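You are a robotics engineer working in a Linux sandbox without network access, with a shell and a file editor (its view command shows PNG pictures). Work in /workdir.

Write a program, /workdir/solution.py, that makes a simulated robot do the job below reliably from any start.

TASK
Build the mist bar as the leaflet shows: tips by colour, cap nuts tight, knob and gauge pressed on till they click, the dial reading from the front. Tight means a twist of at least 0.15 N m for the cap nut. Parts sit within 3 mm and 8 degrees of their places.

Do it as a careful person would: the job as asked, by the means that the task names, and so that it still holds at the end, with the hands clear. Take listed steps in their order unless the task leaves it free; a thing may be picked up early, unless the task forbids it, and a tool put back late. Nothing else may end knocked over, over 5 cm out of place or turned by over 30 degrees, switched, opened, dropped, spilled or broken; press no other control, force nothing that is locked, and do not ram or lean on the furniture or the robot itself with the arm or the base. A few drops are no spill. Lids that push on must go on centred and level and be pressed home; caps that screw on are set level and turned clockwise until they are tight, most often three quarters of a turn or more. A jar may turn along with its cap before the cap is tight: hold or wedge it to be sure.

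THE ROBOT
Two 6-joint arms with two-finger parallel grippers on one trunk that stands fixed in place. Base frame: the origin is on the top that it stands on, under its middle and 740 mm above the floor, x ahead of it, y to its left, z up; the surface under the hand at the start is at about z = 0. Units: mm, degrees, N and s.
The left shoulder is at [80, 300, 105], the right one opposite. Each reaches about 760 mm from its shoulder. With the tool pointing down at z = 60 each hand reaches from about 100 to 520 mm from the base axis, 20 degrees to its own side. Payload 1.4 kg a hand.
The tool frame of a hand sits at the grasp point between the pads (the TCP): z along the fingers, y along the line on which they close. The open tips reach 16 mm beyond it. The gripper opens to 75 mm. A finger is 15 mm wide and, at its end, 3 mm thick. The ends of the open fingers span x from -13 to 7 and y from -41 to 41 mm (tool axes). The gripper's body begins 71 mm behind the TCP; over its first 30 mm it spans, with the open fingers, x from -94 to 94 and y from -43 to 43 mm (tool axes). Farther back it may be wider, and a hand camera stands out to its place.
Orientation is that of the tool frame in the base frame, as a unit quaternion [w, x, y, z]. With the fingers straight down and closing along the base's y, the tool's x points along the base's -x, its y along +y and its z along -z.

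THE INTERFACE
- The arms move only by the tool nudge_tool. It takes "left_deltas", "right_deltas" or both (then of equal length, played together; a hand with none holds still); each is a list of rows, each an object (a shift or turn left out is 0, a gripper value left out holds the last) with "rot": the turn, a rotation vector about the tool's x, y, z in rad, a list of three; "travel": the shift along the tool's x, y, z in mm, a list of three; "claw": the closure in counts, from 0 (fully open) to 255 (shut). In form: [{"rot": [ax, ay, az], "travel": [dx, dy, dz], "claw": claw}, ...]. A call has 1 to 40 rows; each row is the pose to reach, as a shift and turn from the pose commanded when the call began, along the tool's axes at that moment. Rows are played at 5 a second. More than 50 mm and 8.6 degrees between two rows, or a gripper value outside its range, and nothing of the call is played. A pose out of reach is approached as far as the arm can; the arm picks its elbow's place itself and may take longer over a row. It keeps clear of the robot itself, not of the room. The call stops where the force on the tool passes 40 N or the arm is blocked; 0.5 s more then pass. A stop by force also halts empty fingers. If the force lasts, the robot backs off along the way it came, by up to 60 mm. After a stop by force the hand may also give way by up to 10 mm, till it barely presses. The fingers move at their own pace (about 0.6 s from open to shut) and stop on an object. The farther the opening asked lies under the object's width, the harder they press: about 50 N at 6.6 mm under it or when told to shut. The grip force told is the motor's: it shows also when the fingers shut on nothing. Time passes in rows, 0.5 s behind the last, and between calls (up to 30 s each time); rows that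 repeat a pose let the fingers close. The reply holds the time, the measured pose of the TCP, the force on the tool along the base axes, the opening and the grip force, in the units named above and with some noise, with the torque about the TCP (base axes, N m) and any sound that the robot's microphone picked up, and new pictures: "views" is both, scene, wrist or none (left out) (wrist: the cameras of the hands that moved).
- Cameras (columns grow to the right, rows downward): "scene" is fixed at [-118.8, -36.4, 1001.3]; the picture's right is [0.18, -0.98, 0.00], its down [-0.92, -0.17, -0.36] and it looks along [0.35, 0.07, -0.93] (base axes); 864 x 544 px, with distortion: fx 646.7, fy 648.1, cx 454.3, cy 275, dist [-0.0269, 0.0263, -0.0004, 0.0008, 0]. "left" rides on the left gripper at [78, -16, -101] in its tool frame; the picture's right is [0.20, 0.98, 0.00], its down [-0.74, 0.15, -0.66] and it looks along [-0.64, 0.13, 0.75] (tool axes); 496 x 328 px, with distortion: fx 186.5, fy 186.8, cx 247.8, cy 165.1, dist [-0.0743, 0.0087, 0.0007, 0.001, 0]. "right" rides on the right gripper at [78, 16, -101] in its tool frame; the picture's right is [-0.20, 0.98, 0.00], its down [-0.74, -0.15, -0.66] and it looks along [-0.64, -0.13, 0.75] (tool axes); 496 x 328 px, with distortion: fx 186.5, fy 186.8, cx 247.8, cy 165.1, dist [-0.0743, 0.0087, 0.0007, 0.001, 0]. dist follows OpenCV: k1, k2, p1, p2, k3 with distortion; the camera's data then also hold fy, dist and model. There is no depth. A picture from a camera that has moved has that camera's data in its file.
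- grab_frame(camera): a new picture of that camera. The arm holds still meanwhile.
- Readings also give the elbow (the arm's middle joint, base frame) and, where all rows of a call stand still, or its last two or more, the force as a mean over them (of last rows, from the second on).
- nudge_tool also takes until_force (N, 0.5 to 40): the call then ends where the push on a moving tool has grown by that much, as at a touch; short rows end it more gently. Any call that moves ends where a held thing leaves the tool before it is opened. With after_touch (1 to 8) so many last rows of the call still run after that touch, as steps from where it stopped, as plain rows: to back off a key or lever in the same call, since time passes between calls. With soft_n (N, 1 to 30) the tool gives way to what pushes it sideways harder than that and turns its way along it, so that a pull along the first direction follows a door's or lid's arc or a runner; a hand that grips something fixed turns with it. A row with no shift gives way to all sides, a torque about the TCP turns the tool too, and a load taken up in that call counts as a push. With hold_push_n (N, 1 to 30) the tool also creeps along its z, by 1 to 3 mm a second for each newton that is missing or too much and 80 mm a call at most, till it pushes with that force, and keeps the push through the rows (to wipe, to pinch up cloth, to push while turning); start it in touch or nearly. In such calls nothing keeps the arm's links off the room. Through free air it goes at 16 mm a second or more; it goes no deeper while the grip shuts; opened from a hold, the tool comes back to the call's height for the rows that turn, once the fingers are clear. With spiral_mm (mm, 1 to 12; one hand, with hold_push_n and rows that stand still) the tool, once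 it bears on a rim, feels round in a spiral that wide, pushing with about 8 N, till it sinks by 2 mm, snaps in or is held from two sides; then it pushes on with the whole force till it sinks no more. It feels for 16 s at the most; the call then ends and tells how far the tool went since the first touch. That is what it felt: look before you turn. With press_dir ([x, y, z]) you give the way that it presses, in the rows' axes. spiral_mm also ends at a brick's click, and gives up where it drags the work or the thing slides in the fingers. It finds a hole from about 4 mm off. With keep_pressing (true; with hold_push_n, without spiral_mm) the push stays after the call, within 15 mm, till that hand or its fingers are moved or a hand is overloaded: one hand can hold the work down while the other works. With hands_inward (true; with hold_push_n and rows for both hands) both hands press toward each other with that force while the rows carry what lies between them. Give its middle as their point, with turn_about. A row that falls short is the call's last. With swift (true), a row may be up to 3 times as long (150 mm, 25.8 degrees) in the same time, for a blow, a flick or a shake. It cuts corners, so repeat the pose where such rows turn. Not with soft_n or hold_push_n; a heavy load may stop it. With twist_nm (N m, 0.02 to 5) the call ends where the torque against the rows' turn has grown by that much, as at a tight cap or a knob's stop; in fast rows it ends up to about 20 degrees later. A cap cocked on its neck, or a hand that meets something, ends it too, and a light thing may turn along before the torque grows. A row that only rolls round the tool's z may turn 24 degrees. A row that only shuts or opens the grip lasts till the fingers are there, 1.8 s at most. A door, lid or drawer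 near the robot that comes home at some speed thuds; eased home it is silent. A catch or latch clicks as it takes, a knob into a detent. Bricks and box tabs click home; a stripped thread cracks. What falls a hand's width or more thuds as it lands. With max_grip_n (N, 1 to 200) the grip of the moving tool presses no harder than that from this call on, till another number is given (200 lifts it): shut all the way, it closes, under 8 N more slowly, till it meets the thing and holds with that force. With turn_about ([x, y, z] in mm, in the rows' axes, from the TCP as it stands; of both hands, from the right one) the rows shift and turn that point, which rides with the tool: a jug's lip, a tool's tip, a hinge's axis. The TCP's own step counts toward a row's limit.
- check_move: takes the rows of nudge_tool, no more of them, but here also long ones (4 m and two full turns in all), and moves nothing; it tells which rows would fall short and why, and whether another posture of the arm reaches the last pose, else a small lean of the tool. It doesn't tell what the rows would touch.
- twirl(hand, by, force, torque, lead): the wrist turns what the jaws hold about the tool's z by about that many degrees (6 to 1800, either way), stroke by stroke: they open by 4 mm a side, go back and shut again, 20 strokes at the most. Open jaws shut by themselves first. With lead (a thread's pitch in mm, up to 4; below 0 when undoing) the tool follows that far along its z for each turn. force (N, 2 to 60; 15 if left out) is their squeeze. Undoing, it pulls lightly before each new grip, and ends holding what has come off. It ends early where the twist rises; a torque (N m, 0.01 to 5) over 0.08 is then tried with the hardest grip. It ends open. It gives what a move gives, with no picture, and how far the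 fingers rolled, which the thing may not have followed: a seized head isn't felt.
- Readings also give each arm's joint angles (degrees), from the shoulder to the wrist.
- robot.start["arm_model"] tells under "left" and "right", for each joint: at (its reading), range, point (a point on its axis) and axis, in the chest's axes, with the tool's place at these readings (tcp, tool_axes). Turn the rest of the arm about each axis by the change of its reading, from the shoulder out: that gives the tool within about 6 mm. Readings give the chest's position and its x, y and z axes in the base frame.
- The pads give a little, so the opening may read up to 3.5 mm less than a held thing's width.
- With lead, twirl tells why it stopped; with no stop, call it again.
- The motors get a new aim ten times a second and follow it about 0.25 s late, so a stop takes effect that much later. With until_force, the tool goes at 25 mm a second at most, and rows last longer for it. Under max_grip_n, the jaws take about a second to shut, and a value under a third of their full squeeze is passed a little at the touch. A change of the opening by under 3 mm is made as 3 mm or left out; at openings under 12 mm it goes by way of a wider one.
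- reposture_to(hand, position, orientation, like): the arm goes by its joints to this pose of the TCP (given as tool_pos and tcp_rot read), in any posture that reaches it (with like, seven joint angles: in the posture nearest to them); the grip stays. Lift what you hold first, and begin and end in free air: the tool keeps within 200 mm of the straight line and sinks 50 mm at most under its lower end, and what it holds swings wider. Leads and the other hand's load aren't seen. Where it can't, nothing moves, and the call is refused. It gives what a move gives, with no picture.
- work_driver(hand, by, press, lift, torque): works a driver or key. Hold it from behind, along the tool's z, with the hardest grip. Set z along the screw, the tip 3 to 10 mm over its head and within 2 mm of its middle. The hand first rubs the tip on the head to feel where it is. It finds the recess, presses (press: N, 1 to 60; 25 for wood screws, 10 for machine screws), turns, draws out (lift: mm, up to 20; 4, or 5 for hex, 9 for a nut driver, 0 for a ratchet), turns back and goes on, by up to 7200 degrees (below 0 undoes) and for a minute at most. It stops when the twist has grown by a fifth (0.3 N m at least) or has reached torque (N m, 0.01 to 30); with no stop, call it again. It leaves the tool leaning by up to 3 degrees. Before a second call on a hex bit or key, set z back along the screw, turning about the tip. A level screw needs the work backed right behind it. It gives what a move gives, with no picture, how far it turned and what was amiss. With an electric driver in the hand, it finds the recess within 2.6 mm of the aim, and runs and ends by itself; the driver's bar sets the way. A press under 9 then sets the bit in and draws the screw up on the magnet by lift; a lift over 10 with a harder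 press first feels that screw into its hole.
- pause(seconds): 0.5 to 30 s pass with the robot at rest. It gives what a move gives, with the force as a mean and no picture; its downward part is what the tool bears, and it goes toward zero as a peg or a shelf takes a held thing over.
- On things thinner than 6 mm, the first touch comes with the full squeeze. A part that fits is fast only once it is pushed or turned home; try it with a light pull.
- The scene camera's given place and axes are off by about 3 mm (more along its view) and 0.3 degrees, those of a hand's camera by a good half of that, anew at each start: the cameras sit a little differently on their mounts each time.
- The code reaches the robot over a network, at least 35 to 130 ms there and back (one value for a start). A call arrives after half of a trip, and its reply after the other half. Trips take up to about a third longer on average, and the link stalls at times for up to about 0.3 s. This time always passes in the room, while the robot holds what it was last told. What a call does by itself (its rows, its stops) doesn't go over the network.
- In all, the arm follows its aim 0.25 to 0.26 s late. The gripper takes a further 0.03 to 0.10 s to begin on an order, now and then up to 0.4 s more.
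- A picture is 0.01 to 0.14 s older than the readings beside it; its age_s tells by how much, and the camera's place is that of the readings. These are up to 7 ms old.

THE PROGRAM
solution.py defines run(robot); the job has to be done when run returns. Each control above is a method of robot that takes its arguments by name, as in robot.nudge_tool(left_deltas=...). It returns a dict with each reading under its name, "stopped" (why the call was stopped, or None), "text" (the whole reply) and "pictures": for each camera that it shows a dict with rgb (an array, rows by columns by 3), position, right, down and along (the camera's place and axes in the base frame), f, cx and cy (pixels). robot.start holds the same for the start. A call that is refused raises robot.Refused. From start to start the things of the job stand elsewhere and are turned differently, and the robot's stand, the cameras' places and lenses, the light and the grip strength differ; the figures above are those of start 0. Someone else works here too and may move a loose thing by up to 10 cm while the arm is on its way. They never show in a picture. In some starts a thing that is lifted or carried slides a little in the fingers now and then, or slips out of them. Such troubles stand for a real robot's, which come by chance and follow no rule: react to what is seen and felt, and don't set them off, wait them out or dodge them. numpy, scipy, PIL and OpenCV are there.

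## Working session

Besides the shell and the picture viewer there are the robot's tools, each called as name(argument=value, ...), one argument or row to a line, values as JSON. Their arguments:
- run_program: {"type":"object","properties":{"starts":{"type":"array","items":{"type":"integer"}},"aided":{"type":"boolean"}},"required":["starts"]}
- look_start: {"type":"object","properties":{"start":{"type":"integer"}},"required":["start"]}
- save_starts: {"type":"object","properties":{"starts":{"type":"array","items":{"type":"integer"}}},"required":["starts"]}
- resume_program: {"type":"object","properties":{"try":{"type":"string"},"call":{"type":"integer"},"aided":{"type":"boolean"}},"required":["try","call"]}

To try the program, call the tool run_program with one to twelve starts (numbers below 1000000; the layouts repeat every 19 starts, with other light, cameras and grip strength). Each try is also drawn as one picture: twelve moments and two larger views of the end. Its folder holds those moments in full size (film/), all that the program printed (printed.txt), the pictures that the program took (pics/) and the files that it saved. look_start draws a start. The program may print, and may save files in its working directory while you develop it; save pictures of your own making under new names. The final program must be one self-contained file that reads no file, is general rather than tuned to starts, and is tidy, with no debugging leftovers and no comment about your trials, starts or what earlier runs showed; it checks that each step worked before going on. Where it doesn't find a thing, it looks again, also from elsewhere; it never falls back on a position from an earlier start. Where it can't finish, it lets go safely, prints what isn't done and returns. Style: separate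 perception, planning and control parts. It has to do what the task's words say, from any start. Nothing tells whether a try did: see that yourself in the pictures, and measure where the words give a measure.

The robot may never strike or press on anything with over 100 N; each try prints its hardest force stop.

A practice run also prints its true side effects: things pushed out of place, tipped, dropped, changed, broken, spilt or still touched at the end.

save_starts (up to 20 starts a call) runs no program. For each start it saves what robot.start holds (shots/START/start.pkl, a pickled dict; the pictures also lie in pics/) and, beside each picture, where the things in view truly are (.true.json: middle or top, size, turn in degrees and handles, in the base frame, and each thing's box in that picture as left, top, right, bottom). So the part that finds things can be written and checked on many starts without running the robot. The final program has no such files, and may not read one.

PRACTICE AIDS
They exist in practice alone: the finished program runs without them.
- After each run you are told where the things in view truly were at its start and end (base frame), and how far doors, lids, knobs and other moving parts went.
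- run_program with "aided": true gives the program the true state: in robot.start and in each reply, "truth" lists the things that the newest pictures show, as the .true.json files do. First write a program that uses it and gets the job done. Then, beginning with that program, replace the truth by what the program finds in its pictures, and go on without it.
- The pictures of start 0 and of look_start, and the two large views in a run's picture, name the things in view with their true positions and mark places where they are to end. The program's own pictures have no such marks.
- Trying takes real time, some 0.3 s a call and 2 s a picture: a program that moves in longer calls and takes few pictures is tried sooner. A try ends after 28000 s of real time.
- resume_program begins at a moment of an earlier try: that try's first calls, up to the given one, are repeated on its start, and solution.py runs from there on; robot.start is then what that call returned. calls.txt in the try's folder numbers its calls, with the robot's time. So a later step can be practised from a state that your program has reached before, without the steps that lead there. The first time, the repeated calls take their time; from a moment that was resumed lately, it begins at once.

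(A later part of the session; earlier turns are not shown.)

```bash
cd /workdir; cat src/c_pictures.py src/d_calibration.py
```

```text
# =============================================================================
# Perception: pictures, colours and outlines
# =============================================================================

# Colours as log(red / green), log(blue / green) and log brightness, each relative to the table's.
PALETTE = [
    ("table", 0.0, 0.0, 0.0), ("table", 0.0, 0.0, -0.5),
    ("grey", 0.31, 0.21, 0.39), ("grey", 0.31, 0.21, 0.15), ("white", 0.34, 0.15, 0.7),
    ("black", 0.32, 0.19, -0.5), ("black", 0.25, 0.14, -1.2), ("steel", 0.17, 0.09, -0.15),
    ("green", -0.4, -0.36, -0.25), ("orange", 0.9, -0.62, 0.0), ("orange", 0.9, -0.62, -0.7),
    ("red", 1.25, 0.1, -0.35), ("blue", -0.1, 0.75, -0.25), ("yellow", 0.48, -1.15, 0.1),
    ("brass", 0.52, -0.62, -0.1), ("brass", 0.45, -0.7, -0.9), ("brass", 0.15, -0.8, -0.7)]
COLOURS = list(dict.fromkeys(entry[0] for entry in PALETTE))
BRIGHTNESS_WEIGHT = 0.4
# How much a pixel of another colour still speaks for a material.
LOOK_ALIKES = {"yellow": {"brass": 0.7}, "brass": {"yellow": 0.8, "black": 0.3, "steel": 0.2, "orange": 0.4},
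               "steel": {"grey": 0.8, "black": 0.6, "white": 0.5, "table": 0.3}, "white": {"grey": 0.3, "steel": 0.2},
               "black": {"steel": 0.3}, "orange": {"brass": 0.4}}


@lru_cache(maxsize=None)
def credit_for(material):
    """For each colour, how well it fits a material, from 0 to 1."""
    return np.array([1.0 if colour == material else LOOK_ALIKES.get(material, {}).get(colour, 0.0)
                     for colour in COLOURS], "f4")


class Lens:
    """Maps between points in a camera's frame and its pixels."""

    def __init__(self, data):
        self.focal = np.array([data["f"], data["fy"]])
        self.centre = np.array([data["cx"], data["cy"]])
        self.distortion = np.array(data["dist"], float)
        self.height, self.width = data["rgb"].shape[:2]
        matrix = np.array([[data["f"], 0, data["cx"]], [0, data["fy"], data["cy"]], [0, 0, 1]])
        grid = np.mgrid[:self.height, :self.width][::-1].reshape(2, -1).T.astype(float)
        plane = cv2.undistortPoints(grid[:, None], matrix, self.distortion)[:, 0]
        self.rays = unit(np.c_[plane, np.ones(len(plane))]).reshape(self.height, self.width, 3)

    def pixels(self, points):
        depth = np.maximum(points[..., 2], 1e-3)
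        x, y = points[..., 0] / depth, points[..., 1] / depth
        k1, k2, p1, p2, k3 = self.distortion
        square = np.minimum(x * x + y * y, 6.0)
        gain = 1 + square * (k1 + square * (k2 + square * k3))
        bent = np.stack([x * gain + 2 * p1 * x * y + p2 * (square + 2 * x * x),
                         y * gain + 2 * p2 * x * y + p1 * (square + 2 * y * y)], -1)
        return bent.clip(-9, 9) * self.focal + self.centre

    def ray(self, pixel):
        return unit(np.array([ndimage.map_coordinates(self.rays[..., i], np.c_[pixel[::-1]], order=1, mode="nearest")[0]
                              for i in range(3)]))

    def shows(self, pixels, margin=0):
        return ((pixels >= margin) & (pixels <= np.array([self.width, self.height]) - 1 - margin)).all(-1)


class Picture:
    """A hand camera's picture. Its pose follows the arm's newest calibration."""

    def __init__(self, rgb, lens, arm, joints, opening):
        self.rgb, self.lens, self.arm, self.joints, self.opening = rgb, lens, arm, joints, opening
        self.play, self.placed_by = np.zeros(6), None

    @property
    def camera(self):
        if self.placed_by is not self.arm.errors:
            self.placed_by, self.place = self.arm.errors, self.arm.tool(self.joints + self.play) @ self.arm.mount()
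        return self.place

    @property
    def tool(self):
        return self.camera @ inverse(self.arm.mount())

    @property
    def eye(self):
        return self.camera[:3, 3]

    def pixels(self, points):
        return self.lens.pixels((np.asarray(points, float) - self.eye) @ self.camera[:3, :3])

    def ray(self, pixel):
        return self.camera[:3, :3] @ self.lens.ray(pixel)

    def at_height(self, pixel, height):
        """The point at that height which the pixel shows."""
        ray = self.ray(pixel)
        return self.eye + ray * (height - self.eye[2]) / min(ray[2], -0.05)

    def mm_per_pixel(self, point):
        return norm(point - self.eye) / self.lens.focal[0]

    def gripper(self):
        tool = self.tool
        return [(solid, tool @ frame) for solid, frame in gripper_solids(self.opening)]

    @cached_property
    def table_colour(self):
        sample = self.rgb[::3, ::3].reshape(-1, 3).astype("f4")
        greenish = (sample[:, 1] > 1.15 * sample[:, 0]) & (sample[:, 1] > 1.03 * sample[:, 2]) & (sample[:, 1] > 40)
        rough = np.median(sample[greenish], 0) if greenish.sum() > 50 else np.array([80, 112, 92], "f4")
        return rough.astype("f4")

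    @cached_property
    def colours(self):
        """The index in COLOURS of each pixel."""
        logs = np.log((cv2.GaussianBlur(self.rgb.astype("f4"), (0, 0), 0.6) + 4) / (self.table_colour + 4))
        features = logs @ np.array([[1, -1, 0], [0, -1, 1], [BRIGHTNESS_WEIGHT / 3] * 3], "f4").T
        samples = np.array([entry[1:] for entry in PALETTE], "f4") * (1, 1, BRIGHTNESS_WEIGHT)
        nearest = (features @ samples.T - (samples ** 2).sum(1) / 2).argmax(-1)
        return np.array([COLOURS.index(entry[0]) for entry in PALETTE], "u1")[nearest]


@lru_cache(maxsize=12)
def smoothed(picture):
    """The picture at a standard brightness, and the products of its gradients."""
    image = cv2.GaussianBlur(picture.rgb.astype("f4"), (0, 0), 0.6) * (110 / picture.table_colour[1])
    across, down = cv2.Sobel(image, cv2.CV_32F, 1, 0) / 8, cv2.Sobel(image, cv2.CV_32F, 0, 1) / 8
    return image, np.dstack([(across * across).sum(2), (across * down).sum(2), (down * down).sum(2)])


def nearest_hit(eye, rays, solids):
    """Distance along each ray to the first of some solids, each given with its pose."""
    nearest = np.full(len(rays), np.inf)
    for solid, frame in solids:
        towards = apply(frame, solid.middle) - eye
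        near = np.flatnonzero(towards @ towards - np.maximum(rays @ towards, 0) ** 2 < solid.bound ** 2)
        if len(near):
            distance, _ = solid.cast(apply(inverse(frame), eye), rays[near] @ frame[:3, :3])
            nearest[near] = np.minimum(nearest[near], distance)
    return nearest


@dataclass
class Outline:
    """The visible edges of a solid at some pose, as a picture should show them."""
    points: np.ndarray    # in the solid's frame
    pixels: np.ndarray
    normals: np.ndarray
    share: float          # of the edges that nothing else hides


def outline_of(picture, solid, frame, others):
    gap = 1.5 * picture.mm_per_pixel(apply(frame, solid.middle))
    points, tangents = solid.edges(apply(inverse(frame), picture.eye), gap)
    placed = apply(frame, points)
    rays, distances = unit(placed - picture.eye), norm(placed - picture.eye, axis=1)
    pixels = picture.pixels(placed)
    along = unit(picture.pixels(apply(frame, points + 0.01 * tangents)) - pixels)
    own = nearest_hit(picture.eye, rays, [(solid, frame)]) > distances - 1.0
    clear = own & picture.lens.shows(pixels, 5)
    for side in (-1, 1):
        beside = unit(rays + side * 1.2 / picture.lens.focal[0] * picture.camera[:3, 0])
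        clear &= nearest_hit(picture.eye, beside, others) > distances - 1.5
    return Outline(points[clear], pixels[clear], along[clear, ::-1] * (1, -1), clear.sum() / max(own.sum(), 1))


def edge_scores(picture, outline, reach):
    """For each whole-pixel shift up to `reach`, how well the picture's edges follow the outline (-1 to 1)."""
    shifts = np.arange(-reach, reach + 1)
    columns, rows = outline.pixels.round().astype(int).T
    products = smoothed(picture)[1][(rows[:, None, None] + shifts[:, None]).clip(0, picture.lens.height - 1),
                                    (columns[:, None, None] + shifts).clip(0, picture.lens.width - 1)]
    x, y = outline.normals.T
    across = np.einsum("nijk,nk->nij", products, np.c_[x * x, 2 * x * y, y * y].astype("f4"))
    whole = products[..., 0] + products[..., 2]
    return ((2 * across - whole) / (whole + 50)).mean(0)


def edge_offsets(picture, pixels, normals, reach=1.5):
    """How far along its normal the picture's edge lies from each pixel, and how distinct it is (0 to 1)."""
    steps = np.arange(-reach - 1, reach + 1.01, 0.5)
    lines = pixels[:, None] + steps[:, None] * normals[:, None]
    along = 0.6 * normals[:, None, ::-1] * (1, -1)
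    profiles = sum(cv2.remap(smoothed(picture)[0], (lines + side * along).astype("f4"), None, cv2.INTER_CUBIC)
                   for side in (-1, 1)) / 2
    slopes = norm(profiles[:, 2:] - profiles[:, :-2], axis=2)
    before, here, after = slopes[:, :-2], slopes[:, 1:-1], slopes[:, 2:]
    merit = np.sqrt(here) * ((here >= before) & (here >= after)) * np.exp(-0.75 * (steps[2:-2] / reach) ** 2)
    best = np.arange(len(pixels)), merit.argmax(1)
    between = 0.25 * (before - after)[best] / np.minimum((before - 2 * here + after)[best], -1e-6)
    weights = ((here[best] - 4) / 14).clip(0, 1) * (merit[best] > 0)
    return steps[2:-2][best[1]] + between.clip(-0.25, 0.25), weights


def colour_scores(picture, shape, frame, others, reach):
    """For each whole-pixel shift up to `reach`, how well the colours fit a part at that pose (up to 1)."""
    middle = apply(frame, shape.middle)
    size = int(1.5 * shape.bound / picture.mm_per_pixel(middle)) + 4
    column, row = picture.pixels(middle).round().astype(int)
    rows, columns = (np.arange(at - size - reach, at + size + reach + 1).clip(0, count - 1)
                     for at, count in ((row, picture.lens.height), (column, picture.lens.width)))
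    inner = np.ix_(rows[reach:len(rows) - reach], columns[reach:len(columns) - reach])
    rays = picture.lens.rays[inner].reshape(-1, 3) @ picture.camera[:3, :3].T
    distance, bands = shape.cast(apply(inverse(frame), picture.eye), rays @ frame[:3, :3])
    square = (2 * size + 1,) * 2
    inside = np.isfinite(distance).reshape(square)
    behind = np.where(np.isfinite(distance), distance - 1.5, norm(middle - picture.eye) + shape.bound)
    free = (nearest_hit(picture.eye, rays, others) > behind).reshape(square)
    shown, seen = inside & free, picture.colours[np.ix_(rows, columns)]
    scores = np.zeros((2 * reach + 1,) * 2, "f4")
    for material in set(shape.materials):
        mine = (np.array(shape.materials)[bands] == material).reshape(square) & shown
        weights = mine.astype("f4")
        if material != "steel":
            weights -= 0.8 * (ndimage.binary_dilation(mine, iterations=4) & free
                              & ~ndimage.binary_dilation(inside))
        scores += cv2.matchTemplate(credit_for(material)[seen], weights, cv2.TM_CCORR)
    return scores / max(shown.sum(), 1)


@dataclass
class Sighting:
    """Where a picture shows the middle of a solid."""
    picture: Picture
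    point: np.ndarray       # where that middle was expected
    pixel: np.ndarray
    precision: np.ndarray   # inverse covariance of the pixel
    edge_score: float
    colour_score: float
    share: float

    @property
    def score(self):
        return self.edge_score + self.colour_score


def sight(picture, solid, frame, others, reach):
    """Looks for a solid up to `reach` pixels from where it should be; None if too little of it is in view."""
    middle = apply(frame, solid.middle)
    if not picture.lens.shows(picture.pixels(middle), 6):
        return None
    outline = outline_of(picture, solid, frame, others)
    if outline.share < 0.3 or len(outline.pixels) < 10:
        return None
    edges = edge_scores(picture, outline, reach)
    colours = colour_scores(picture, solid, frame, others, reach) if isinstance(solid, Turned) else 0 * edges
    best = np.unravel_index((edges + colours).argmax(), edges.shape)
    shift = np.array(best[::-1], float) - reach
    for _ in range(2):
        offsets, weights = edge_offsets(picture, outline.pixels + shift, outline.normals)
        step = np.zeros(2)
        for _ in range(4):
            trust = weights / (1 + ((offsets - outline.normals @ step) / 0.7) ** 2)
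            information = outline.normals.T @ (trust[:, None] * outline.normals) + np.eye(2)
            step = np.linalg.solve(information, outline.normals.T @ (trust * offsets))
        shift += step
    precision = np.linalg.inv(0.5 * np.linalg.inv(information) + 0.12 ** 2 * np.eye(2))
    return Sighting(picture, middle, picture.pixels(middle) + shift, precision,
                    float(edges[best]), float(colours[best]), outline.share)


def fitted(picture, shape, frame, others, motions):
    """The pose near `frame` whose outline lies on the picture's edges.

    `motions` are the steps that the pose may take, each of about its likely size.
    """
    amounts = np.zeros(len(motions))
    for reach in (2.5, 1.5, 1.5):
        outline = outline_of(picture, shape, moved(frame, amounts @ motions), others)
        if len(outline.pixels) < 10:
            break
        offsets, weights = edge_offsets(picture, outline.pixels, outline.normals, reach)
        _, slopes = jacobian(lambda each: (picture.pixels(apply(moved(frame, each @ motions), outline.points))
                                           * outline.normals).sum(1), amounts)
        step = 0 * amounts
        for _ in range(4):
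            trust = weights / (1 + ((offsets - slopes @ step) / 0.7) ** 2)
            step = np.linalg.solve(slopes.T @ (trust[:, None] * slopes) + np.eye(len(step)),
                                   slopes.T @ (trust * offsets) - amounts)
        amounts = amounts + step
    return moved(frame, amounts @ motions)


def pivot(frame, point, axis):
    """The step of a frame that turns it about an axis through a point, by the axis' length."""
    return np.r_[np.cross(axis, frame[:3, 3] - point), axis]


# =============================================================================
# Perception: finding the bar and calibrating the arms
# =============================================================================

@dataclass(eq=False)
class Fixture:
    """Something on the table that is not to be moved."""
    blocks: list   # solids, each with its pose in the fixture's frame
    pose: np.ndarray
    layout: BoardLayout = None

    def solids(self):
        return [(solid, self.pose @ frame) for solid, frame in self.blocks]


@dataclass(eq=False)
class Mark:
    """A point of a thing (or, with no thing, of the tool) and where a picture shows it."""
    thing: object
    point: np.ndarray
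    picture: Picture
    pixel: np.ndarray
    precision: np.ndarray


def adjust(marks, rounds=4):
    """Fits the arms' errors, each picture's joint play and the things' places to the marks."""
    pictures = list(dict.fromkeys(mark.picture for mark in marks))
    arms = list(dict.fromkeys(picture.arm for picture in pictures))
    things = list(dict.fromkeys(mark.thing for mark in marks if mark.thing))
    spreads = [Arm.ERROR_SPREAD] * len(arms) + [Arm.PLAY] * len(pictures) + [np.array([30, 30, 0.2])] * len(things)
    ends = np.cumsum([len(spread) for spread in spreads])
    slots = {owner: np.arange(end - len(spread), end)
             for owner, spread, end in zip(arms + pictures + things, spreads, ends)}
    for _ in range(rounds):
        normal = np.diag(np.concatenate(spreads) ** -2.0)
        pull = -normal @ np.concatenate([arm.errors for arm in arms] + [picture.play for picture in pictures]
                                        + [np.zeros(3 * len(things))])
        for arm in arms:
            own = [picture for picture in pictures if picture.arm is arm]
            for picture, variants in zip(own, varied_poses(arm, own)):
                for mark in (mark for mark in marks if mark.picture is picture):
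                    miss, slopes = mark_slopes(mark, *variants)
                    weight = mark.precision / (1 + miss @ mark.precision @ miss / 9)
                    used = np.concatenate([slots[owner] for owner in (arm, picture, mark.thing) if owner])
                    normal[np.ix_(used, used)] += slopes.T @ weight @ slopes
                    pull[used] += slopes.T @ weight @ miss
        step = np.linalg.solve(normal, pull)
        for arm in arms:
            arm.errors = arm.errors + step[slots[arm]]
        for picture in pictures:
            picture.play = picture.play + step[slots[picture]]
        for thing in things:
            x, y, yaw = step[slots[thing]]
            thing.pose = moved(thing.pose, np.array([x, y, 0, 0, 0, yaw]))


NUDGE = 1e-4  # the step of numerical derivatives


def varied_poses(arm, pictures):
    """For each picture, the tool's and the mount's poses: as they are, then with each unknown nudged."""
    joints = np.array([picture.joints + picture.play for picture in pictures])
    errors = arm.errors + NUDGE * np.eye(len(arm.errors) + 1, len(arm.errors), -1)
    tools = [arm.tool(joints, each) for each in errors] + [arm.tool(joints + each) for each in NUDGE * np.eye(6)]
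    mounts = np.array([arm.mount(each) for each in errors] + [arm.mount()] * 6)
    return [(each, mounts) for each in np.stack(tools, 1)]


def mark_slopes(mark, tools, mounts):
    """How far a mark lies from its predicted pixel, and how that pixel moves with each unknown."""
    cameras, points = mounts, np.tile(mark.point, (len(mounts), 1))
    if mark.thing:
        place = apply(mark.thing.pose, mark.point)
        nudges = NUDGE * np.array([X_AXIS, Y_AXIS, np.cross(Z_AXIS, place - mark.thing.pose[:3, 3])])
        cameras = np.concatenate([tools @ mounts, [tools[0] @ mounts[0]] * 3])
        points = place + np.vstack([0 * points, nudges])
    pixels = mark.picture.lens.pixels(np.einsum("ni,nij->nj", points - cameras[:, :3, 3], cameras[:, :3, :3]))
    return mark.pixel - pixels[0], (pixels[1:] - pixels[0]).T / NUDGE


def finger_marks(picture):
    """The fingertips, which tell how the camera sits on its mount."""
    marks = []
    for side, (tip, _) in FINGERS.items():
        frame = pose(side * picture.opening / 2 * Y_AXIS)
        other = [(piece, picture.tool @ inverse(frame)) for piece in FINGERS[-side]]
        seen = sight(picture, tip, picture.tool @ frame, other, 8)
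        if seen and seen.edge_score > 0.25:
            marks.append(Mark(None, apply(frame, tip.middle), picture, seen.pixel, seen.precision))
    return marks


def stripes_in(picture):
    """Coloured patches of about the size of those on the bar, as (colour, middle, direction)."""
    stripes = []
    for colour in TIP_COLOURS:
        mask = credit_for(colour)[picture.colours] > 0.5
        labels, _ = ndimage.label(mask)
        for number, area in enumerate(ndimage.find_objects(labels), 1):
            rows, columns = np.nonzero(labels[area] == number)
            rays = picture.lens.rays[rows + area[0].start, columns + area[1].start] @ picture.camera[:3, :3].T
            if len(rows) < 25 or rays[:, 2].max() > -0.3:
                continue
            points = picture.eye + rays * (BAR_TOP - picture.eye[2]) / rays[:, 2:]
            variances, directions = np.linalg.eigh(np.cov(points[:, :2].T))
            width, length = np.sqrt(12 * variances.clip(0))
            if 25 < length < 58 and 5 < width < 0.55 * length:
                stripes.append((colour, points.mean(0), directions[:, 1]))
    return stripes


def patch_row_in(picture):
    """The bar's three patches from left to right as (colour, middle), if the picture shows them all."""
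    for row in itertools.combinations(stripes_in(picture), 3):
        row = sorted(row, key=lambda stripe: -stripe[1][1])
        left, middle, right = (stripe[1] for stripe in row)
        if (len({stripe[0] for stripe in row}) == 3 and abs(norm(left - right) - 120) < 22
                and norm((left + right) / 2 - middle) < 9
                and all(abs(stripe[2] @ unit(left - right)[:2]) > 0.9 for stripe in row)):
            return [stripe[:2] for stripe in row]
    return None


def find_bar(pictures):
    """The bar, the colours of its patches and rough marks for them; None if no picture shows the patches."""
    rows = {picture: row for picture in pictures if (row := patch_row_in(picture))}
    if not rows:
        return None
    orders = [tuple(colour for colour, _ in row) for row in rows.values()]
    colours = max(orders, key=orders.count)
    rows = {picture: row for (picture, row), order in zip(rows.items(), orders) if order == colours}
    places = np.median([[middle for _, middle in row] for row in rows.values()], 0)
    heading = flat_pose(*places[1, :2], heading_of(places[0] - places[2]) - np.pi / 2)
    blocks = [(block, pose()) for block in BAR_BLOCKS] + list(zip(PORT_SHAPES, map(pose, PORT_PLACES)))
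    bar = Fixture(blocks, heading @ pose(-PATCH_PLACES[1] * (1, 1, 0)))
    marks = [Mark(bar, place, picture, picture.pixels(middle), np.eye(2) / 1.5 ** 2)
             for picture, row in rows.items() for place, (_, middle) in zip(PATCH_PLACES, row)]
    return bar, colours, marks


def port_marks(picture, bar, reach):
    """The bar's empty ports, as far as the picture shows them."""
    marks = []
    for shape, place in zip(PORT_SHAPES, PORT_PLACES):
        others = picture.gripper() + [(solid, frame) for solid, frame in bar.solids() if solid is not shape]
        seen = sight(picture, shape, bar.pose @ pose(place), others, reach)
        if seen and seen.share > 0.5 and seen.edge_score > 0.25 and seen.colour_score > 0.4:
            marks.append(Mark(bar, place + shape.middle, picture, seen.pixel, seen.precision))
    return marks
```

```bash
cd /workdir; cat src/e_things.py src/f_planning.py
```

```text
# =============================================================================
# Perception: finding the boards, the leaflet and the parts
# =============================================================================

CELL = 2.0
TABLE_X, TABLE_Y = np.arange(0, 640, CELL), np.arange(-720, 720, CELL)
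TABLE_GRID = np.stack(np.meshgrid(TABLE_X, TABLE_Y, indexing="ij"), -1)


def top_view(pictures, height, solids):
    """For each cell of a level plane, the share of each colour in the pictures that show it."""
    votes = np.zeros(TABLE_GRID.shape[:2] + (len(COLOURS),), "f4")
    for picture in pictures:
        distance = np.hypot(flat_distance(TABLE_GRID, picture.eye), picture.eye[2] - height)
        rows, columns = np.nonzero(distance < 460)
        pixels = picture.pixels(np.c_[TABLE_GRID[rows, columns], np.full(len(rows), height)])
        shown = picture.lens.shows(pixels)
        rows, columns, (across, down) = rows[shown], columns[shown], pixels[shown].round().astype(int).T
        rays = picture.lens.rays[::4, ::4] @ picture.camera[:3, :3].T
        depth = nearest_hit(picture.eye, rays.reshape(-1, 3), solids + picture.gripper()).reshape(rays.shape[:2])
        clear = ndimage.minimum_filter(depth, 3)[down // 4, across // 4] > distance[rows, columns] - 6
        votes[rows, columns, picture.colours[down, across]] += clear * (200 / distance[rows, columns]) ** 2
    return votes / (votes.sum(-1, keepdims=True) + 0.05)


def share_of(view, *colours):
    return view[..., [COLOURS.index(colour) for colour in colours]].sum(-1)


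def read_cells(image, points):
    """The values of a top view at some points."""
    cells = (np.asarray(points)[..., :2] - TABLE_GRID[0, 0]) / CELL
    return ndimage.map_coordinates(image, np.moveaxis(cells, -1, 0), order=1)


def best_rectangle(inside, outside, size, yaws):
    """The pose and score of the rectangle that `inside` fills best while `outside` surrounds it."""
    steps = np.arange(-norm(size) // 2 - 14, norm(size) // 2 + 15, CELL)
    grid = np.stack(np.meshgrid(steps, steps, [0], indexing="ij"), -1)[:, :, 0] - steps.mean() * np.array([1, 1, 0])
    best = -np.inf, None
    for yaw in yaws:
        beyond = (np.abs(grid @ turn(yaw * Z_AXIS))[..., :2] - np.array(size) / 2).max(-1)
        bands = (beyond > -10) & (beyond <= 0), (beyond > 0) & (beyond < 10)
        scores = sum(cv2.filter2D(image, -1, band.astype("f4") / band.sum(), borderType=cv2.BORDER_CONSTANT)
                     for image, band in zip((inside, outside), bands)) / 2
        if scores.max() > best[0]:
            best = scores.max(), flat_pose(*TABLE_GRID[np.unravel_index(scores.argmax(), scores.shape)], yaw)
    return best


def find_leaflet(low_view):
    """The leaflet, by the line on which it meets the table; None if there is none."""
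    paper = share_of(low_view, "white", "grey") * (TABLE_GRID[..., 0] > 330)
    score, frame = best_rectangle(paper, share_of(low_view, "table"), (30, LEAFLET_WIDTH), rad(np.arange(-30, 31)))
    return Fixture([(LEAFLET_BLOCK, pose())], frame @ pose(-12 * X_AXIS)) if score > 0.5 else None


def find_boards(low_view, strip_view):
    """The boards, from top views at the heights of their plates and of their strips."""
    def likelihood(board):
        """Dark holes tell which board it is and which way round; in doubt, its strip is at the back."""
        return read_cells(dark, apply(board.pose, board.layout.holes)).mean() + 0.2 * board.pose[0, 1]

    grey, table = (share_of(low_view + strip_view, *colours) / 2 for colours in (("grey", "white"), ("table",)))
    dark = cv2.blur(share_of(strip_view, "black"), (3, 3))
    boards = []
    for _ in BOARD_LAYOUTS:
        score, frame = best_rectangle(grey, table, BOARD_SIZE, rad(np.arange(0, 180, 2)))
        if score < 0.6:
            break
        grey[flat_distance(TABLE_GRID, frame[:3, 3]) < 90] = 0
        choices = [Fixture(BOARD_BLOCKS + layout.pegs, frame @ flat_pose(0, 0, yaw), layout)
                   for layout in BOARD_LAYOUTS for yaw in (0, np.pi)]
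        boards.append(max(choices, key=likelihood))
    return boards


@dataclass(eq=False)
class Part:
    kind: Kind
    pose: np.ndarray
    score: float = 0.0

    @property
    def middle(self):
        return apply(self.pose, self.kind.shape.middle)

    @property
    def axis(self):
        return self.pose[:3, 2]

    def solids(self):
        return [(self.kind.shape, self.pose)]


FAIR_SCORE, GOOD_SCORE, SURE_SCORE = 0.7, 1.1, 1.35  # of sightings
POINTING_ERROR = 0.5  # pixels by which a calibrated picture may be off


def nearest_views(pictures, point, solids, count):
    """The pictures with the closest clear view of a point."""
    def clear(picture):
        way = point - picture.eye
        return (picture.lens.shows(picture.pixels(point), 8)
                and nearest_hit(picture.eye, unit(way)[None], solids + picture.gripper())[0] > norm(way) - 15)
    return list(itertools.islice(filter(clear, sorted(pictures, key=lambda picture: norm(picture.eye - point))), count))


def best_shift(sightings, spread, error=POINTING_ERROR):
    """The shift of the things sighted that fits the sightings best, if it is about as large as `spread`."""
    shift = np.zeros(3)
    for tolerance in (np.inf, 9, 9):
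        normal, pull = np.diag(np.array(spread, float) ** -2), np.zeros(3)
        for seen in sightings:
            pixel, slopes = jacobian(seen.picture.pixels, seen.point + shift)
            weight, miss = np.linalg.inv(np.linalg.inv(seen.precision) + error ** 2 * np.eye(2)), seen.pixel - pixel
            weight /= 1 + miss @ weight @ miss / tolerance
            normal, pull = normal + slopes.T @ weight @ slopes, pull + slopes.T @ weight @ (miss + slopes @ shift)
        shift = np.linalg.solve(normal, pull)
    return shift


def located(part, views, solids, reach):
    """The part, shifted by up to `reach` mm along the table to where the pictures show it, and scored there."""
    def sightings(frame, reach):
        found = [sight(view, part.kind.shape, frame, solids + view.gripper(),
                       int(np.ceil(reach / view.mm_per_pixel(part.middle)))) for view in views]
        return [seen for seen in found if seen]
    fair = [seen for seen in sightings(part.pose, reach) if seen.score > FAIR_SCORE]
    if not fair:
        return Part(part.kind, part.pose)
    frame = shifted(part.pose, best_shift(fair, (30, 30, 0.01)))
    if abs(part.axis[2]) < 0.9:
        motions = np.array([np.r_[X_AXIS, 0, 0, 0], np.r_[Y_AXIS, 0, 0, 0],
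                            pivot(frame, apply(frame, part.kind.shape.middle), 0.2 * Z_AXIS)])
        frame = fitted(fair[0].picture, part.kind.shape, frame, solids + fair[0].picture.gripper(), motions)
    scores = sorted((seen.score for seen in sightings(frame, 0.5)), reverse=True)
    return Part(part.kind, frame, float(np.mean(scores[:max(2, len(scores) - 1)] or 0)))


def colour_spots(kind, views):
    """Points where the top views show a spot of the kind's colour, the most distinct first."""
    size = 2 * int(kind.shape.radius / CELL / 1.5) + 1
    shares = [view @ credit_for(kind.colour) ** 3 for view in views.values()]
    contrast = np.array([cv2.blur(share, (size, size)) - cv2.blur(share, (3 * size,) * 2) for share in shares])
    best = contrast.max(0)
    rows, columns = np.nonzero((best == ndimage.maximum_filter(best, size + 2)) & (best > 0.15))
    heights = np.array(list(views))[contrast[:, rows, columns].argmax(0)]
    return np.c_[TABLE_GRID[rows, columns], heights][np.argsort(-best[rows, columns])]


class Scene:
    """What is known of the things on the table."""

    VIEW_HEIGHTS = 3, STRIP_TOP, 24, 40

    def __init__(self, arms):
        self.robot_solids = [(MAST, pose())] + [(ARM_FOOT, pose(arm.base)) for arm in arms]
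        self.bar = self.leaflet = self.patch_colours = self.bare_table = None
        self.boards, self.loose, self.fitted, self.marks = [], [], [], []

    def fixed_solids(self):
        fixtures = [fixture for fixture in (self.bar, self.leaflet, *self.boards) if fixture]
        return self.robot_solids + [solid for fixture in fixtures for solid in fixture.solids()]

    def solids(self, without=None):
        return self.fixed_solids() + [solid for part in self.loose + self.fitted if part is not without
                                      for solid in part.solids()]

    def port(self, number):
        """The pose of a port's mouth."""
        return self.bar.pose @ pose(PORT_PLACES[number])

    def on_table(self, point, margin=0):
        return abs(point[1] - self.bar.pose[1, 3]) < TABLE_HALF_WIDTH - margin

    def calibrate(self, pictures):
        """Finds the bar and calibrates the arms against it. Tells whether that worked."""
        found = find_bar(pictures)
        if found is None:
            return False
        self.bar, self.patch_colours, patches = found
        fingers = [mark for picture in pictures if picture.opening > 10 for mark in finger_marks(picture)]
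        adjust(fingers + patches, 6)
        for reach in (8, 3):
            self.marks = fingers + [mark for picture in pictures for mark in port_marks(picture, self.bar, reach)]
            adjust(self.marks)
        return True

    def port_sightings(self, arm):
        return sum(mark.thing is self.bar and mark.picture.arm is arm for mark in self.marks)

    def bar_shift(self, picture, held=()):
        """How far the ports lie from their known places, as this one picture has it."""
        sightings = []
        for number, shape in enumerate(PORT_SHAPES):
            others = [solid for solid in self.solids() if solid[0] is not shape] + picture.gripper() + list(held)
            seen = sight(picture, shape, self.port(number), others, 4)
            if seen and seen.edge_score > 0.3 and seen.colour_score > 0.3:
                sightings.append(seen)
        self.debug = len(sightings)
        return best_shift(sightings, (2, 2, 2), 0.2)

    def refine_calibration(self, pictures):
        """Adds the standing parts to the marks, which carries the calibration to all of the table."""
        for part in (part for part in self.loose if part.axis[2] > 0.99 and part.score > GOOD_SCORE):
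            solids = self.solids(without=part)
            for picture in nearest_views(pictures, part.middle, solids, 10):
                seen = sight(picture, part.kind.shape, part.pose, solids + picture.gripper(), 3)
                if seen and seen.score > GOOD_SCORE and seen.share > 0.8 and norm(picture.eye - part.middle) < 400:
                    self.marks.append(Mark(part, part.kind.shape.middle, picture, seen.pixel, seen.precision))
        adjust(self.marks)

    def find_fixtures(self, pictures):
        low_view, strip_view = (top_view(pictures, height, self.robot_solids + self.bar.solids())
                                for height in self.VIEW_HEIGHTS[:2])
        self.bare_table = share_of(low_view, "table") > 0.6
        self.leaflet = find_leaflet(low_view)
        self.boards = find_boards(low_view, strip_view)

    def missing(self, kind):
        return kind.count - sum(part.kind is kind for part in self.loose + self.fitted)

    def find_parts(self, pictures):
        """Looks in the pictures for all parts whose place is not known."""
        tall = self.robot_solids + [solid for fixture in (self.bar, self.leaflet) if fixture for solid in fixture.solids()]
        views = {height: top_view(pictures, height, tall) for height in self.VIEW_HEIGHTS}
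        found = []
        for kind in filter(self.missing, KINDS):
            own = []
            points = filter(self.may_hold_part, [*self.seats(kind), *colour_spots(kind, views)])
            for point in itertools.islice(points, 8 + 4 * kind.count):
                if sum(part.score > SURE_SCORE for part in own) >= self.missing(kind):
                    break
                part = self.examine(kind, point, pictures)
                rivals = [other for other in own if flat_distance(part.middle, other.middle) < 11]
                if part.score > max([FAIR_SCORE] + [other.score for other in rivals]) and self.may_hold_part(part.middle):
                    own = [other for other in own if other not in rivals] + [part]
            found += own
        for part in sorted(found, key=lambda part: -part.score):
            if self.missing(part.kind) and self.may_hold_part(part.middle):
                self.loose.append(part)

    def may_hold_part(self, point):
        """Whether a point is on the table and clear of everything known that may look like a part."""
        point = np.r_[point[:2], 20]
        holes = [apply(board.pose, hole) for board in self.boards for hole in board.layout.holes]
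        taken = holes + [part.middle for part in self.loose] + [self.port(number)[:3, 3] for number in range(5)]
        solids = self.robot_solids + self.bar.solids()[1:] + (self.leaflet.solids() if self.leaflet else [])
        return self.on_table(point) and flat_distance(taken, point).min() > 11 and clearances(point[None], solids)[0] > 3

    def seats(self, kind):
        """The places where the boards hold parts of a kind."""
        return [apply(board.pose, seat) for board in self.boards for owner, seat in board.layout.seats if owner is kind]

    def floor_at(self, point):
        """The height of the level surface on which a part would rest at a point."""
        flats = [solid for solid in self.fixed_solids() if isinstance(solid[0], Convex)]
        return max(0.0, 100 - nearest_hit(np.r_[point[:2], 100], -Z_AXIS[None], flats)[0])

    def poses_at(self, kind, point):
        """The poses in which a part may rest with its colour at a point of the table."""
        for seat in self.seats(kind):
            if flat_distance(seat, point) < 9:
                return [pose(seat)]
        shape, floor = kind.shape, self.floor_at(point)
        coloured = [band for band, material in enumerate(shape.materials) if material == kind.colour]
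        along = np.mean(shape.profile[coloured, 1]) - shape.middle[2]
        rotations = [(turn(yaw * Z_AXIS) @ turn(lean * Y_AXIS), height) for lean, height in shape.rests()
                     for yaw in rad(np.arange(0, 360, 24) if np.sin(lean) > 0.1 else [0])]
        return [pose(np.r_[point[:2] - along * rotation[:2, 2], floor + height] - rotation @ shape.middle, rotation)
                for rotation, height in rotations]

    def examine(self, kind, point, pictures):
        """The best reading of the pictures as a part of this kind near a point."""
        solids = self.solids()
        views = nearest_views(pictures, point, solids, 5)
        guesses = [located(Part(kind, frame), views[:1], solids, 8) for frame in self.poses_at(kind, point)]
        guesses = sorted(guesses, key=lambda part: -part.score - abs(part.axis[2]) ** 9)[:4]
        return max((located(part, views, solids, 5) for part in guesses), key=lambda part: part.score + 0.04 * part.axis[2])


# =============================================================================
# Planning: grasps, detours over the table, and paths
# =============================================================================

DOWNWARD = np.diag([-1.0, 1.0, -1.0])
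TRAVEL_HEIGHT = 88.0          # of the lowest point of the hand and of what it holds
SPINS = rad(np.arange(0, 360, 15))
UPRIGHT_TILTS, OTHER_TILTS = rad([0, -10, 10, 20, 30]), rad(np.arange(-48, 49, 8))
DETOUR_COST = 6.0


def pointing(yaw, tilt=0.0):
    """The orientation of a tool whose fingers point down and lean by `tilt` toward the heading `yaw`."""
    return turn(yaw * Z_AXIS) @ turn(-tilt * Y_AXIS) @ DOWNWARD


@lru_cache(maxsize=None)
def gripper_points(openings):
    """Points that cover the gripper at some openings, and the extra room that each should have."""
    pieces = [(piece.surface(gap) + side * opening / 2 * Y_AXIS, room) for opening in openings for side in FINGERS
              for piece, gap, room in zip(FINGERS[side], (5, 11), (0, 1))]
    pieces += [(block.surface(35), 8) for block in GRIPPER_BLOCKS]
    return np.vstack([points for points, _ in pieces]), np.concatenate([[room] * len(points) for points, room in pieces])


def room_around(arm, tools, openings, solids):
    """For each tool pose, how much room the gripper and its camera have to spare."""
    points, needed = gripper_points(openings)
    camera = apply(arm.nominal_mount, CAMERA_BLOCK.corners)
    points, needed = np.vstack([points, camera]), np.r_[needed, [8] * len(camera)]
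    placed = points @ np.swapaxes(tools[:, :3, :3], 1, 2) + tools[:, None, :3, 3]
    return (np.minimum(clearances(placed, solids), placed[..., 2]) - needed).min(1)


def reach_costs(arm, tools):
    """For each tool pose, how awkward it is for the arm; inf where it is out of reach."""
    joints = arm.solve(tools)
    miss = arm.tool(joints) - tools
    low, high = arm.usable_limits()
    spare = deg(np.minimum(joints - low, high - joints)).min(-1)
    reached = (norm(miss[..., :3, 3], axis=-1) < 0.5) & (np.abs(miss[..., :3, :3]).max((-1, -2)) < 0.005) & (spare > 1.5)
    return np.where(reached, (10 - spare).clip(0) ** 2 / 20 + 0.4 * joints[..., 5] ** 2, np.inf)


def pose_costs(arm, tools, openings, solids):
    """For each tool pose, how hard it is to work there, coming from above; inf where it can't be done."""
    costs = np.full(len(tools), np.inf)
    near = np.flatnonzero((tools[:, 2, 2] < -0.55) & (flat_distance(tools[:, :3, 3], arm.base) < 700))
    if len(near):
        costs[near] = reach_costs(arm, np.array([tools[near], raised(tools[near], 30)])).max(0)
    reached = np.flatnonzero(np.isfinite(costs))
    if len(reached):
        room = room_around(arm, tools[reached], openings, solids)
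        costs[reached] += np.where(room > 0.3, (6 - room).clip(0) ** 2 / 4, np.inf)
    return costs


def stances(frame):
    """The poses that look the same as this one for a round part, and have a level y for the pads to close along."""
    axis = frame[:3, 2]
    if abs(axis[2]) > 0.95:
        return [frame @ flat_pose(0, 0, spin) for spin in SPINS]
    across = unit(np.cross(Z_AXIS, axis))
    return [pose(frame[:3, 3], np.c_[np.cross(side * across, axis), side * across, axis]) for side in (-1, 1)]


def grasp_at(kind, stance, tilt, floor):
    """The tool's pose for taking a part, with the fingertips as deep as the floor allows."""
    rotation = pointing(heading_of(stance[:3, 1]) - np.pi / 2, tilt)
    tool = pose(apply(stance, kind.grip_height * Z_AXIS) + (kind.grip_depth - FINGER_REACH) * rotation[:, 2], rotation)
    lowest = max(floor + 1, apply(stance, kind.grip_height * Z_AXIS)[2] - kind.grip_depth)
    return shifted(tool, (lowest - apply(tool, FINGERTIP)[:, 2].min()) * rotation[:, 2] / rotation[2, 2])


@dataclass
class Move:
    """One hand takes a part and brings it to another pose."""
    arm: Arm
    part: Part
    grasp: np.ndarray     # the tool's pose when it takes the part
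    opening: float        # of the fingers as they come down
    goal: np.ndarray      # the part's pose at the end
    release: np.ndarray   # the tool's pose there
    cost: float


class Planner:
    """Chooses the arm, the grasp and any detours by which a part gets to its place."""

    def __init__(self, scene, arms):
        self.scene, self.arms = scene, arms

    def grasps(self, part, arm, tilts):
        """For each way of holding the part, the best grasp, as (grip, tool pose, opening, cost).

        The grip is the tool's pose in the part's frame.
        """
        kind, solids, floor = part.kind, self.scene.solids(without=part), self.scene.floor_at(part.middle)
        frames = stances(part.pose)
        groups = [frames] if len(frames) > 2 and kind is not GAUGE else [[frame] for frame in frames]
        for group, tilt in itertools.product(groups, tilts):
            tools = np.array([grasp_at(kind, frame, tilt, floor) for frame in group])
            openings = [kind.grip_width + spare for spare in (14, 8)]
            costs = np.array([pose_costs(arm, tools, (opening, kind.grip_width), solids) + extra
                              for opening, extra in zip(openings, (0, 1.5))])
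            width, best = np.unravel_index(costs.argmin(), costs.shape)
            if np.isfinite(costs.min()):
                grip = inverse(part.pose if kind is GAUGE else group[best]) @ tools[best]
                yield grip, tools[best], openings[width], costs.min()

    def moves(self, part, goals, short=0.0):
        """For each arm and goal, the best move there, if there is one. The hand lets go `short` above the goal."""
        kind, solids = part.kind, self.scene.solids(without=part)
        upright = part.axis[2] > 0.95
        tilts = OTHER_TILTS if not upright else UPRIGHT_TILTS
        best = {}
        for arm in self.arms:
            for grip, grasp, opening, cost in self.grasps(part, arm, tilts):
                lean = deg(np.arccos(-grasp[2, 2].clip(-1, 1)))
                for number, goal in enumerate(goals):
                    frames = np.array([goal] if kind is GAUGE else stances(goal))
                    costs = cost + (lean / 10) ** 2 * upright + pose_costs(
                        arm, raised(frames @ grip, short), (kind.grip_width + 8,), solids)
                    if costs.min() < getattr(best.get((arm, number)), "cost", np.inf):
                        frame = frames[costs.argmin()]
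                        best[arm, number] = Move(arm, part, grasp, opening, frame, frame @ grip, costs.min())
        return sorted(best.values(), key=lambda move: move.cost)

    def free_spots(self, part, arms, count):
        """Open places on the table that the arms reach with ease."""
        points = np.pad(TABLE_GRID[::8, ::8], ((0, 0), (0, 0), (0, 1)), constant_values=2)
        bare = ndimage.distance_transform_edt(self.scene.bare_table)[::8, ::8] * CELL
        room = clearances(points, self.scene.solids(without=part), 70.0)
        awkward = sum((np.abs(flat_distance(points, arm.base) - 300) - 70).clip(0) for arm in arms)
        merit = np.where((bare > 12) & (room > 20), room - 0.4 * awkward - 0.03 * flat_distance(points, part.middle), -np.inf)
        spots = []
        while len(spots) < count and np.isfinite(merit.max()):
            spots.append(points[np.unravel_index(merit.argmax(), merit.shape)] * (1, 1, 0))
            merit[flat_distance(points, spots[-1]) < 45] = -np.inf
        return spots


def above(tool, held=()):
    """The tool pose, raised if need be till the gripper and the points that it holds are at travel height."""
    lowest = apply(tool, np.vstack([gripper_points((40,))[0], *held]))[:, 2].min()
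    return raised(tool, max(0.0, TRAVEL_HEIGHT - lowest))


def route(arm, start, end, solids):
    """Joint readings that lead from one raised posture to another, drawn in and up where that is needed."""
    shares = np.linspace(0, 1, 25)[:, None]
    plain = start + shares * (end - start)
    tools = arm.tool(plain)
    tools[:, 2, 3] = np.linspace(tools[0, 2, 3], tools[-1, 2, 3], len(tools))
    inward = unit((arm.base - tools[:, :3, 3]) * (1, 1, 0))
    choices = []
    for pull, lift in ((0, 0), (50, 10), (100, 30), (150, 60), (-50, 30), (-100, 60)):
        path = arm.solve(shifted(tools, np.sin(np.pi * shares) * (pull * inward + lift * Z_AXIS)), plain)
        room = room_around(arm, arm.tool(path), (40,), solids)
        choices.append((room.min(), path[1:]))
        if room.min() > min(12, room[0] - 1, room[-1] - 1):
            break
    return max(choices, key=lambda choice: choice[0])[1]


def arm_solids(arm, joints, opening):
    """An arm's links and gripper as obstacles, each with its pose."""
    ends = arm.chain(joints)[1][[1, 2, 3, 5]]
    links = [(cylinder(50, norm(end - start)), pose(start, turn_onto(Z_AXIS, unit(end - start))))
             for start, end in zip(ends, ends[1:])]
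    tool = arm.tool(joints)
    return links + [(solid, tool @ frame) for solid, frame in gripper_solids(opening)]
```

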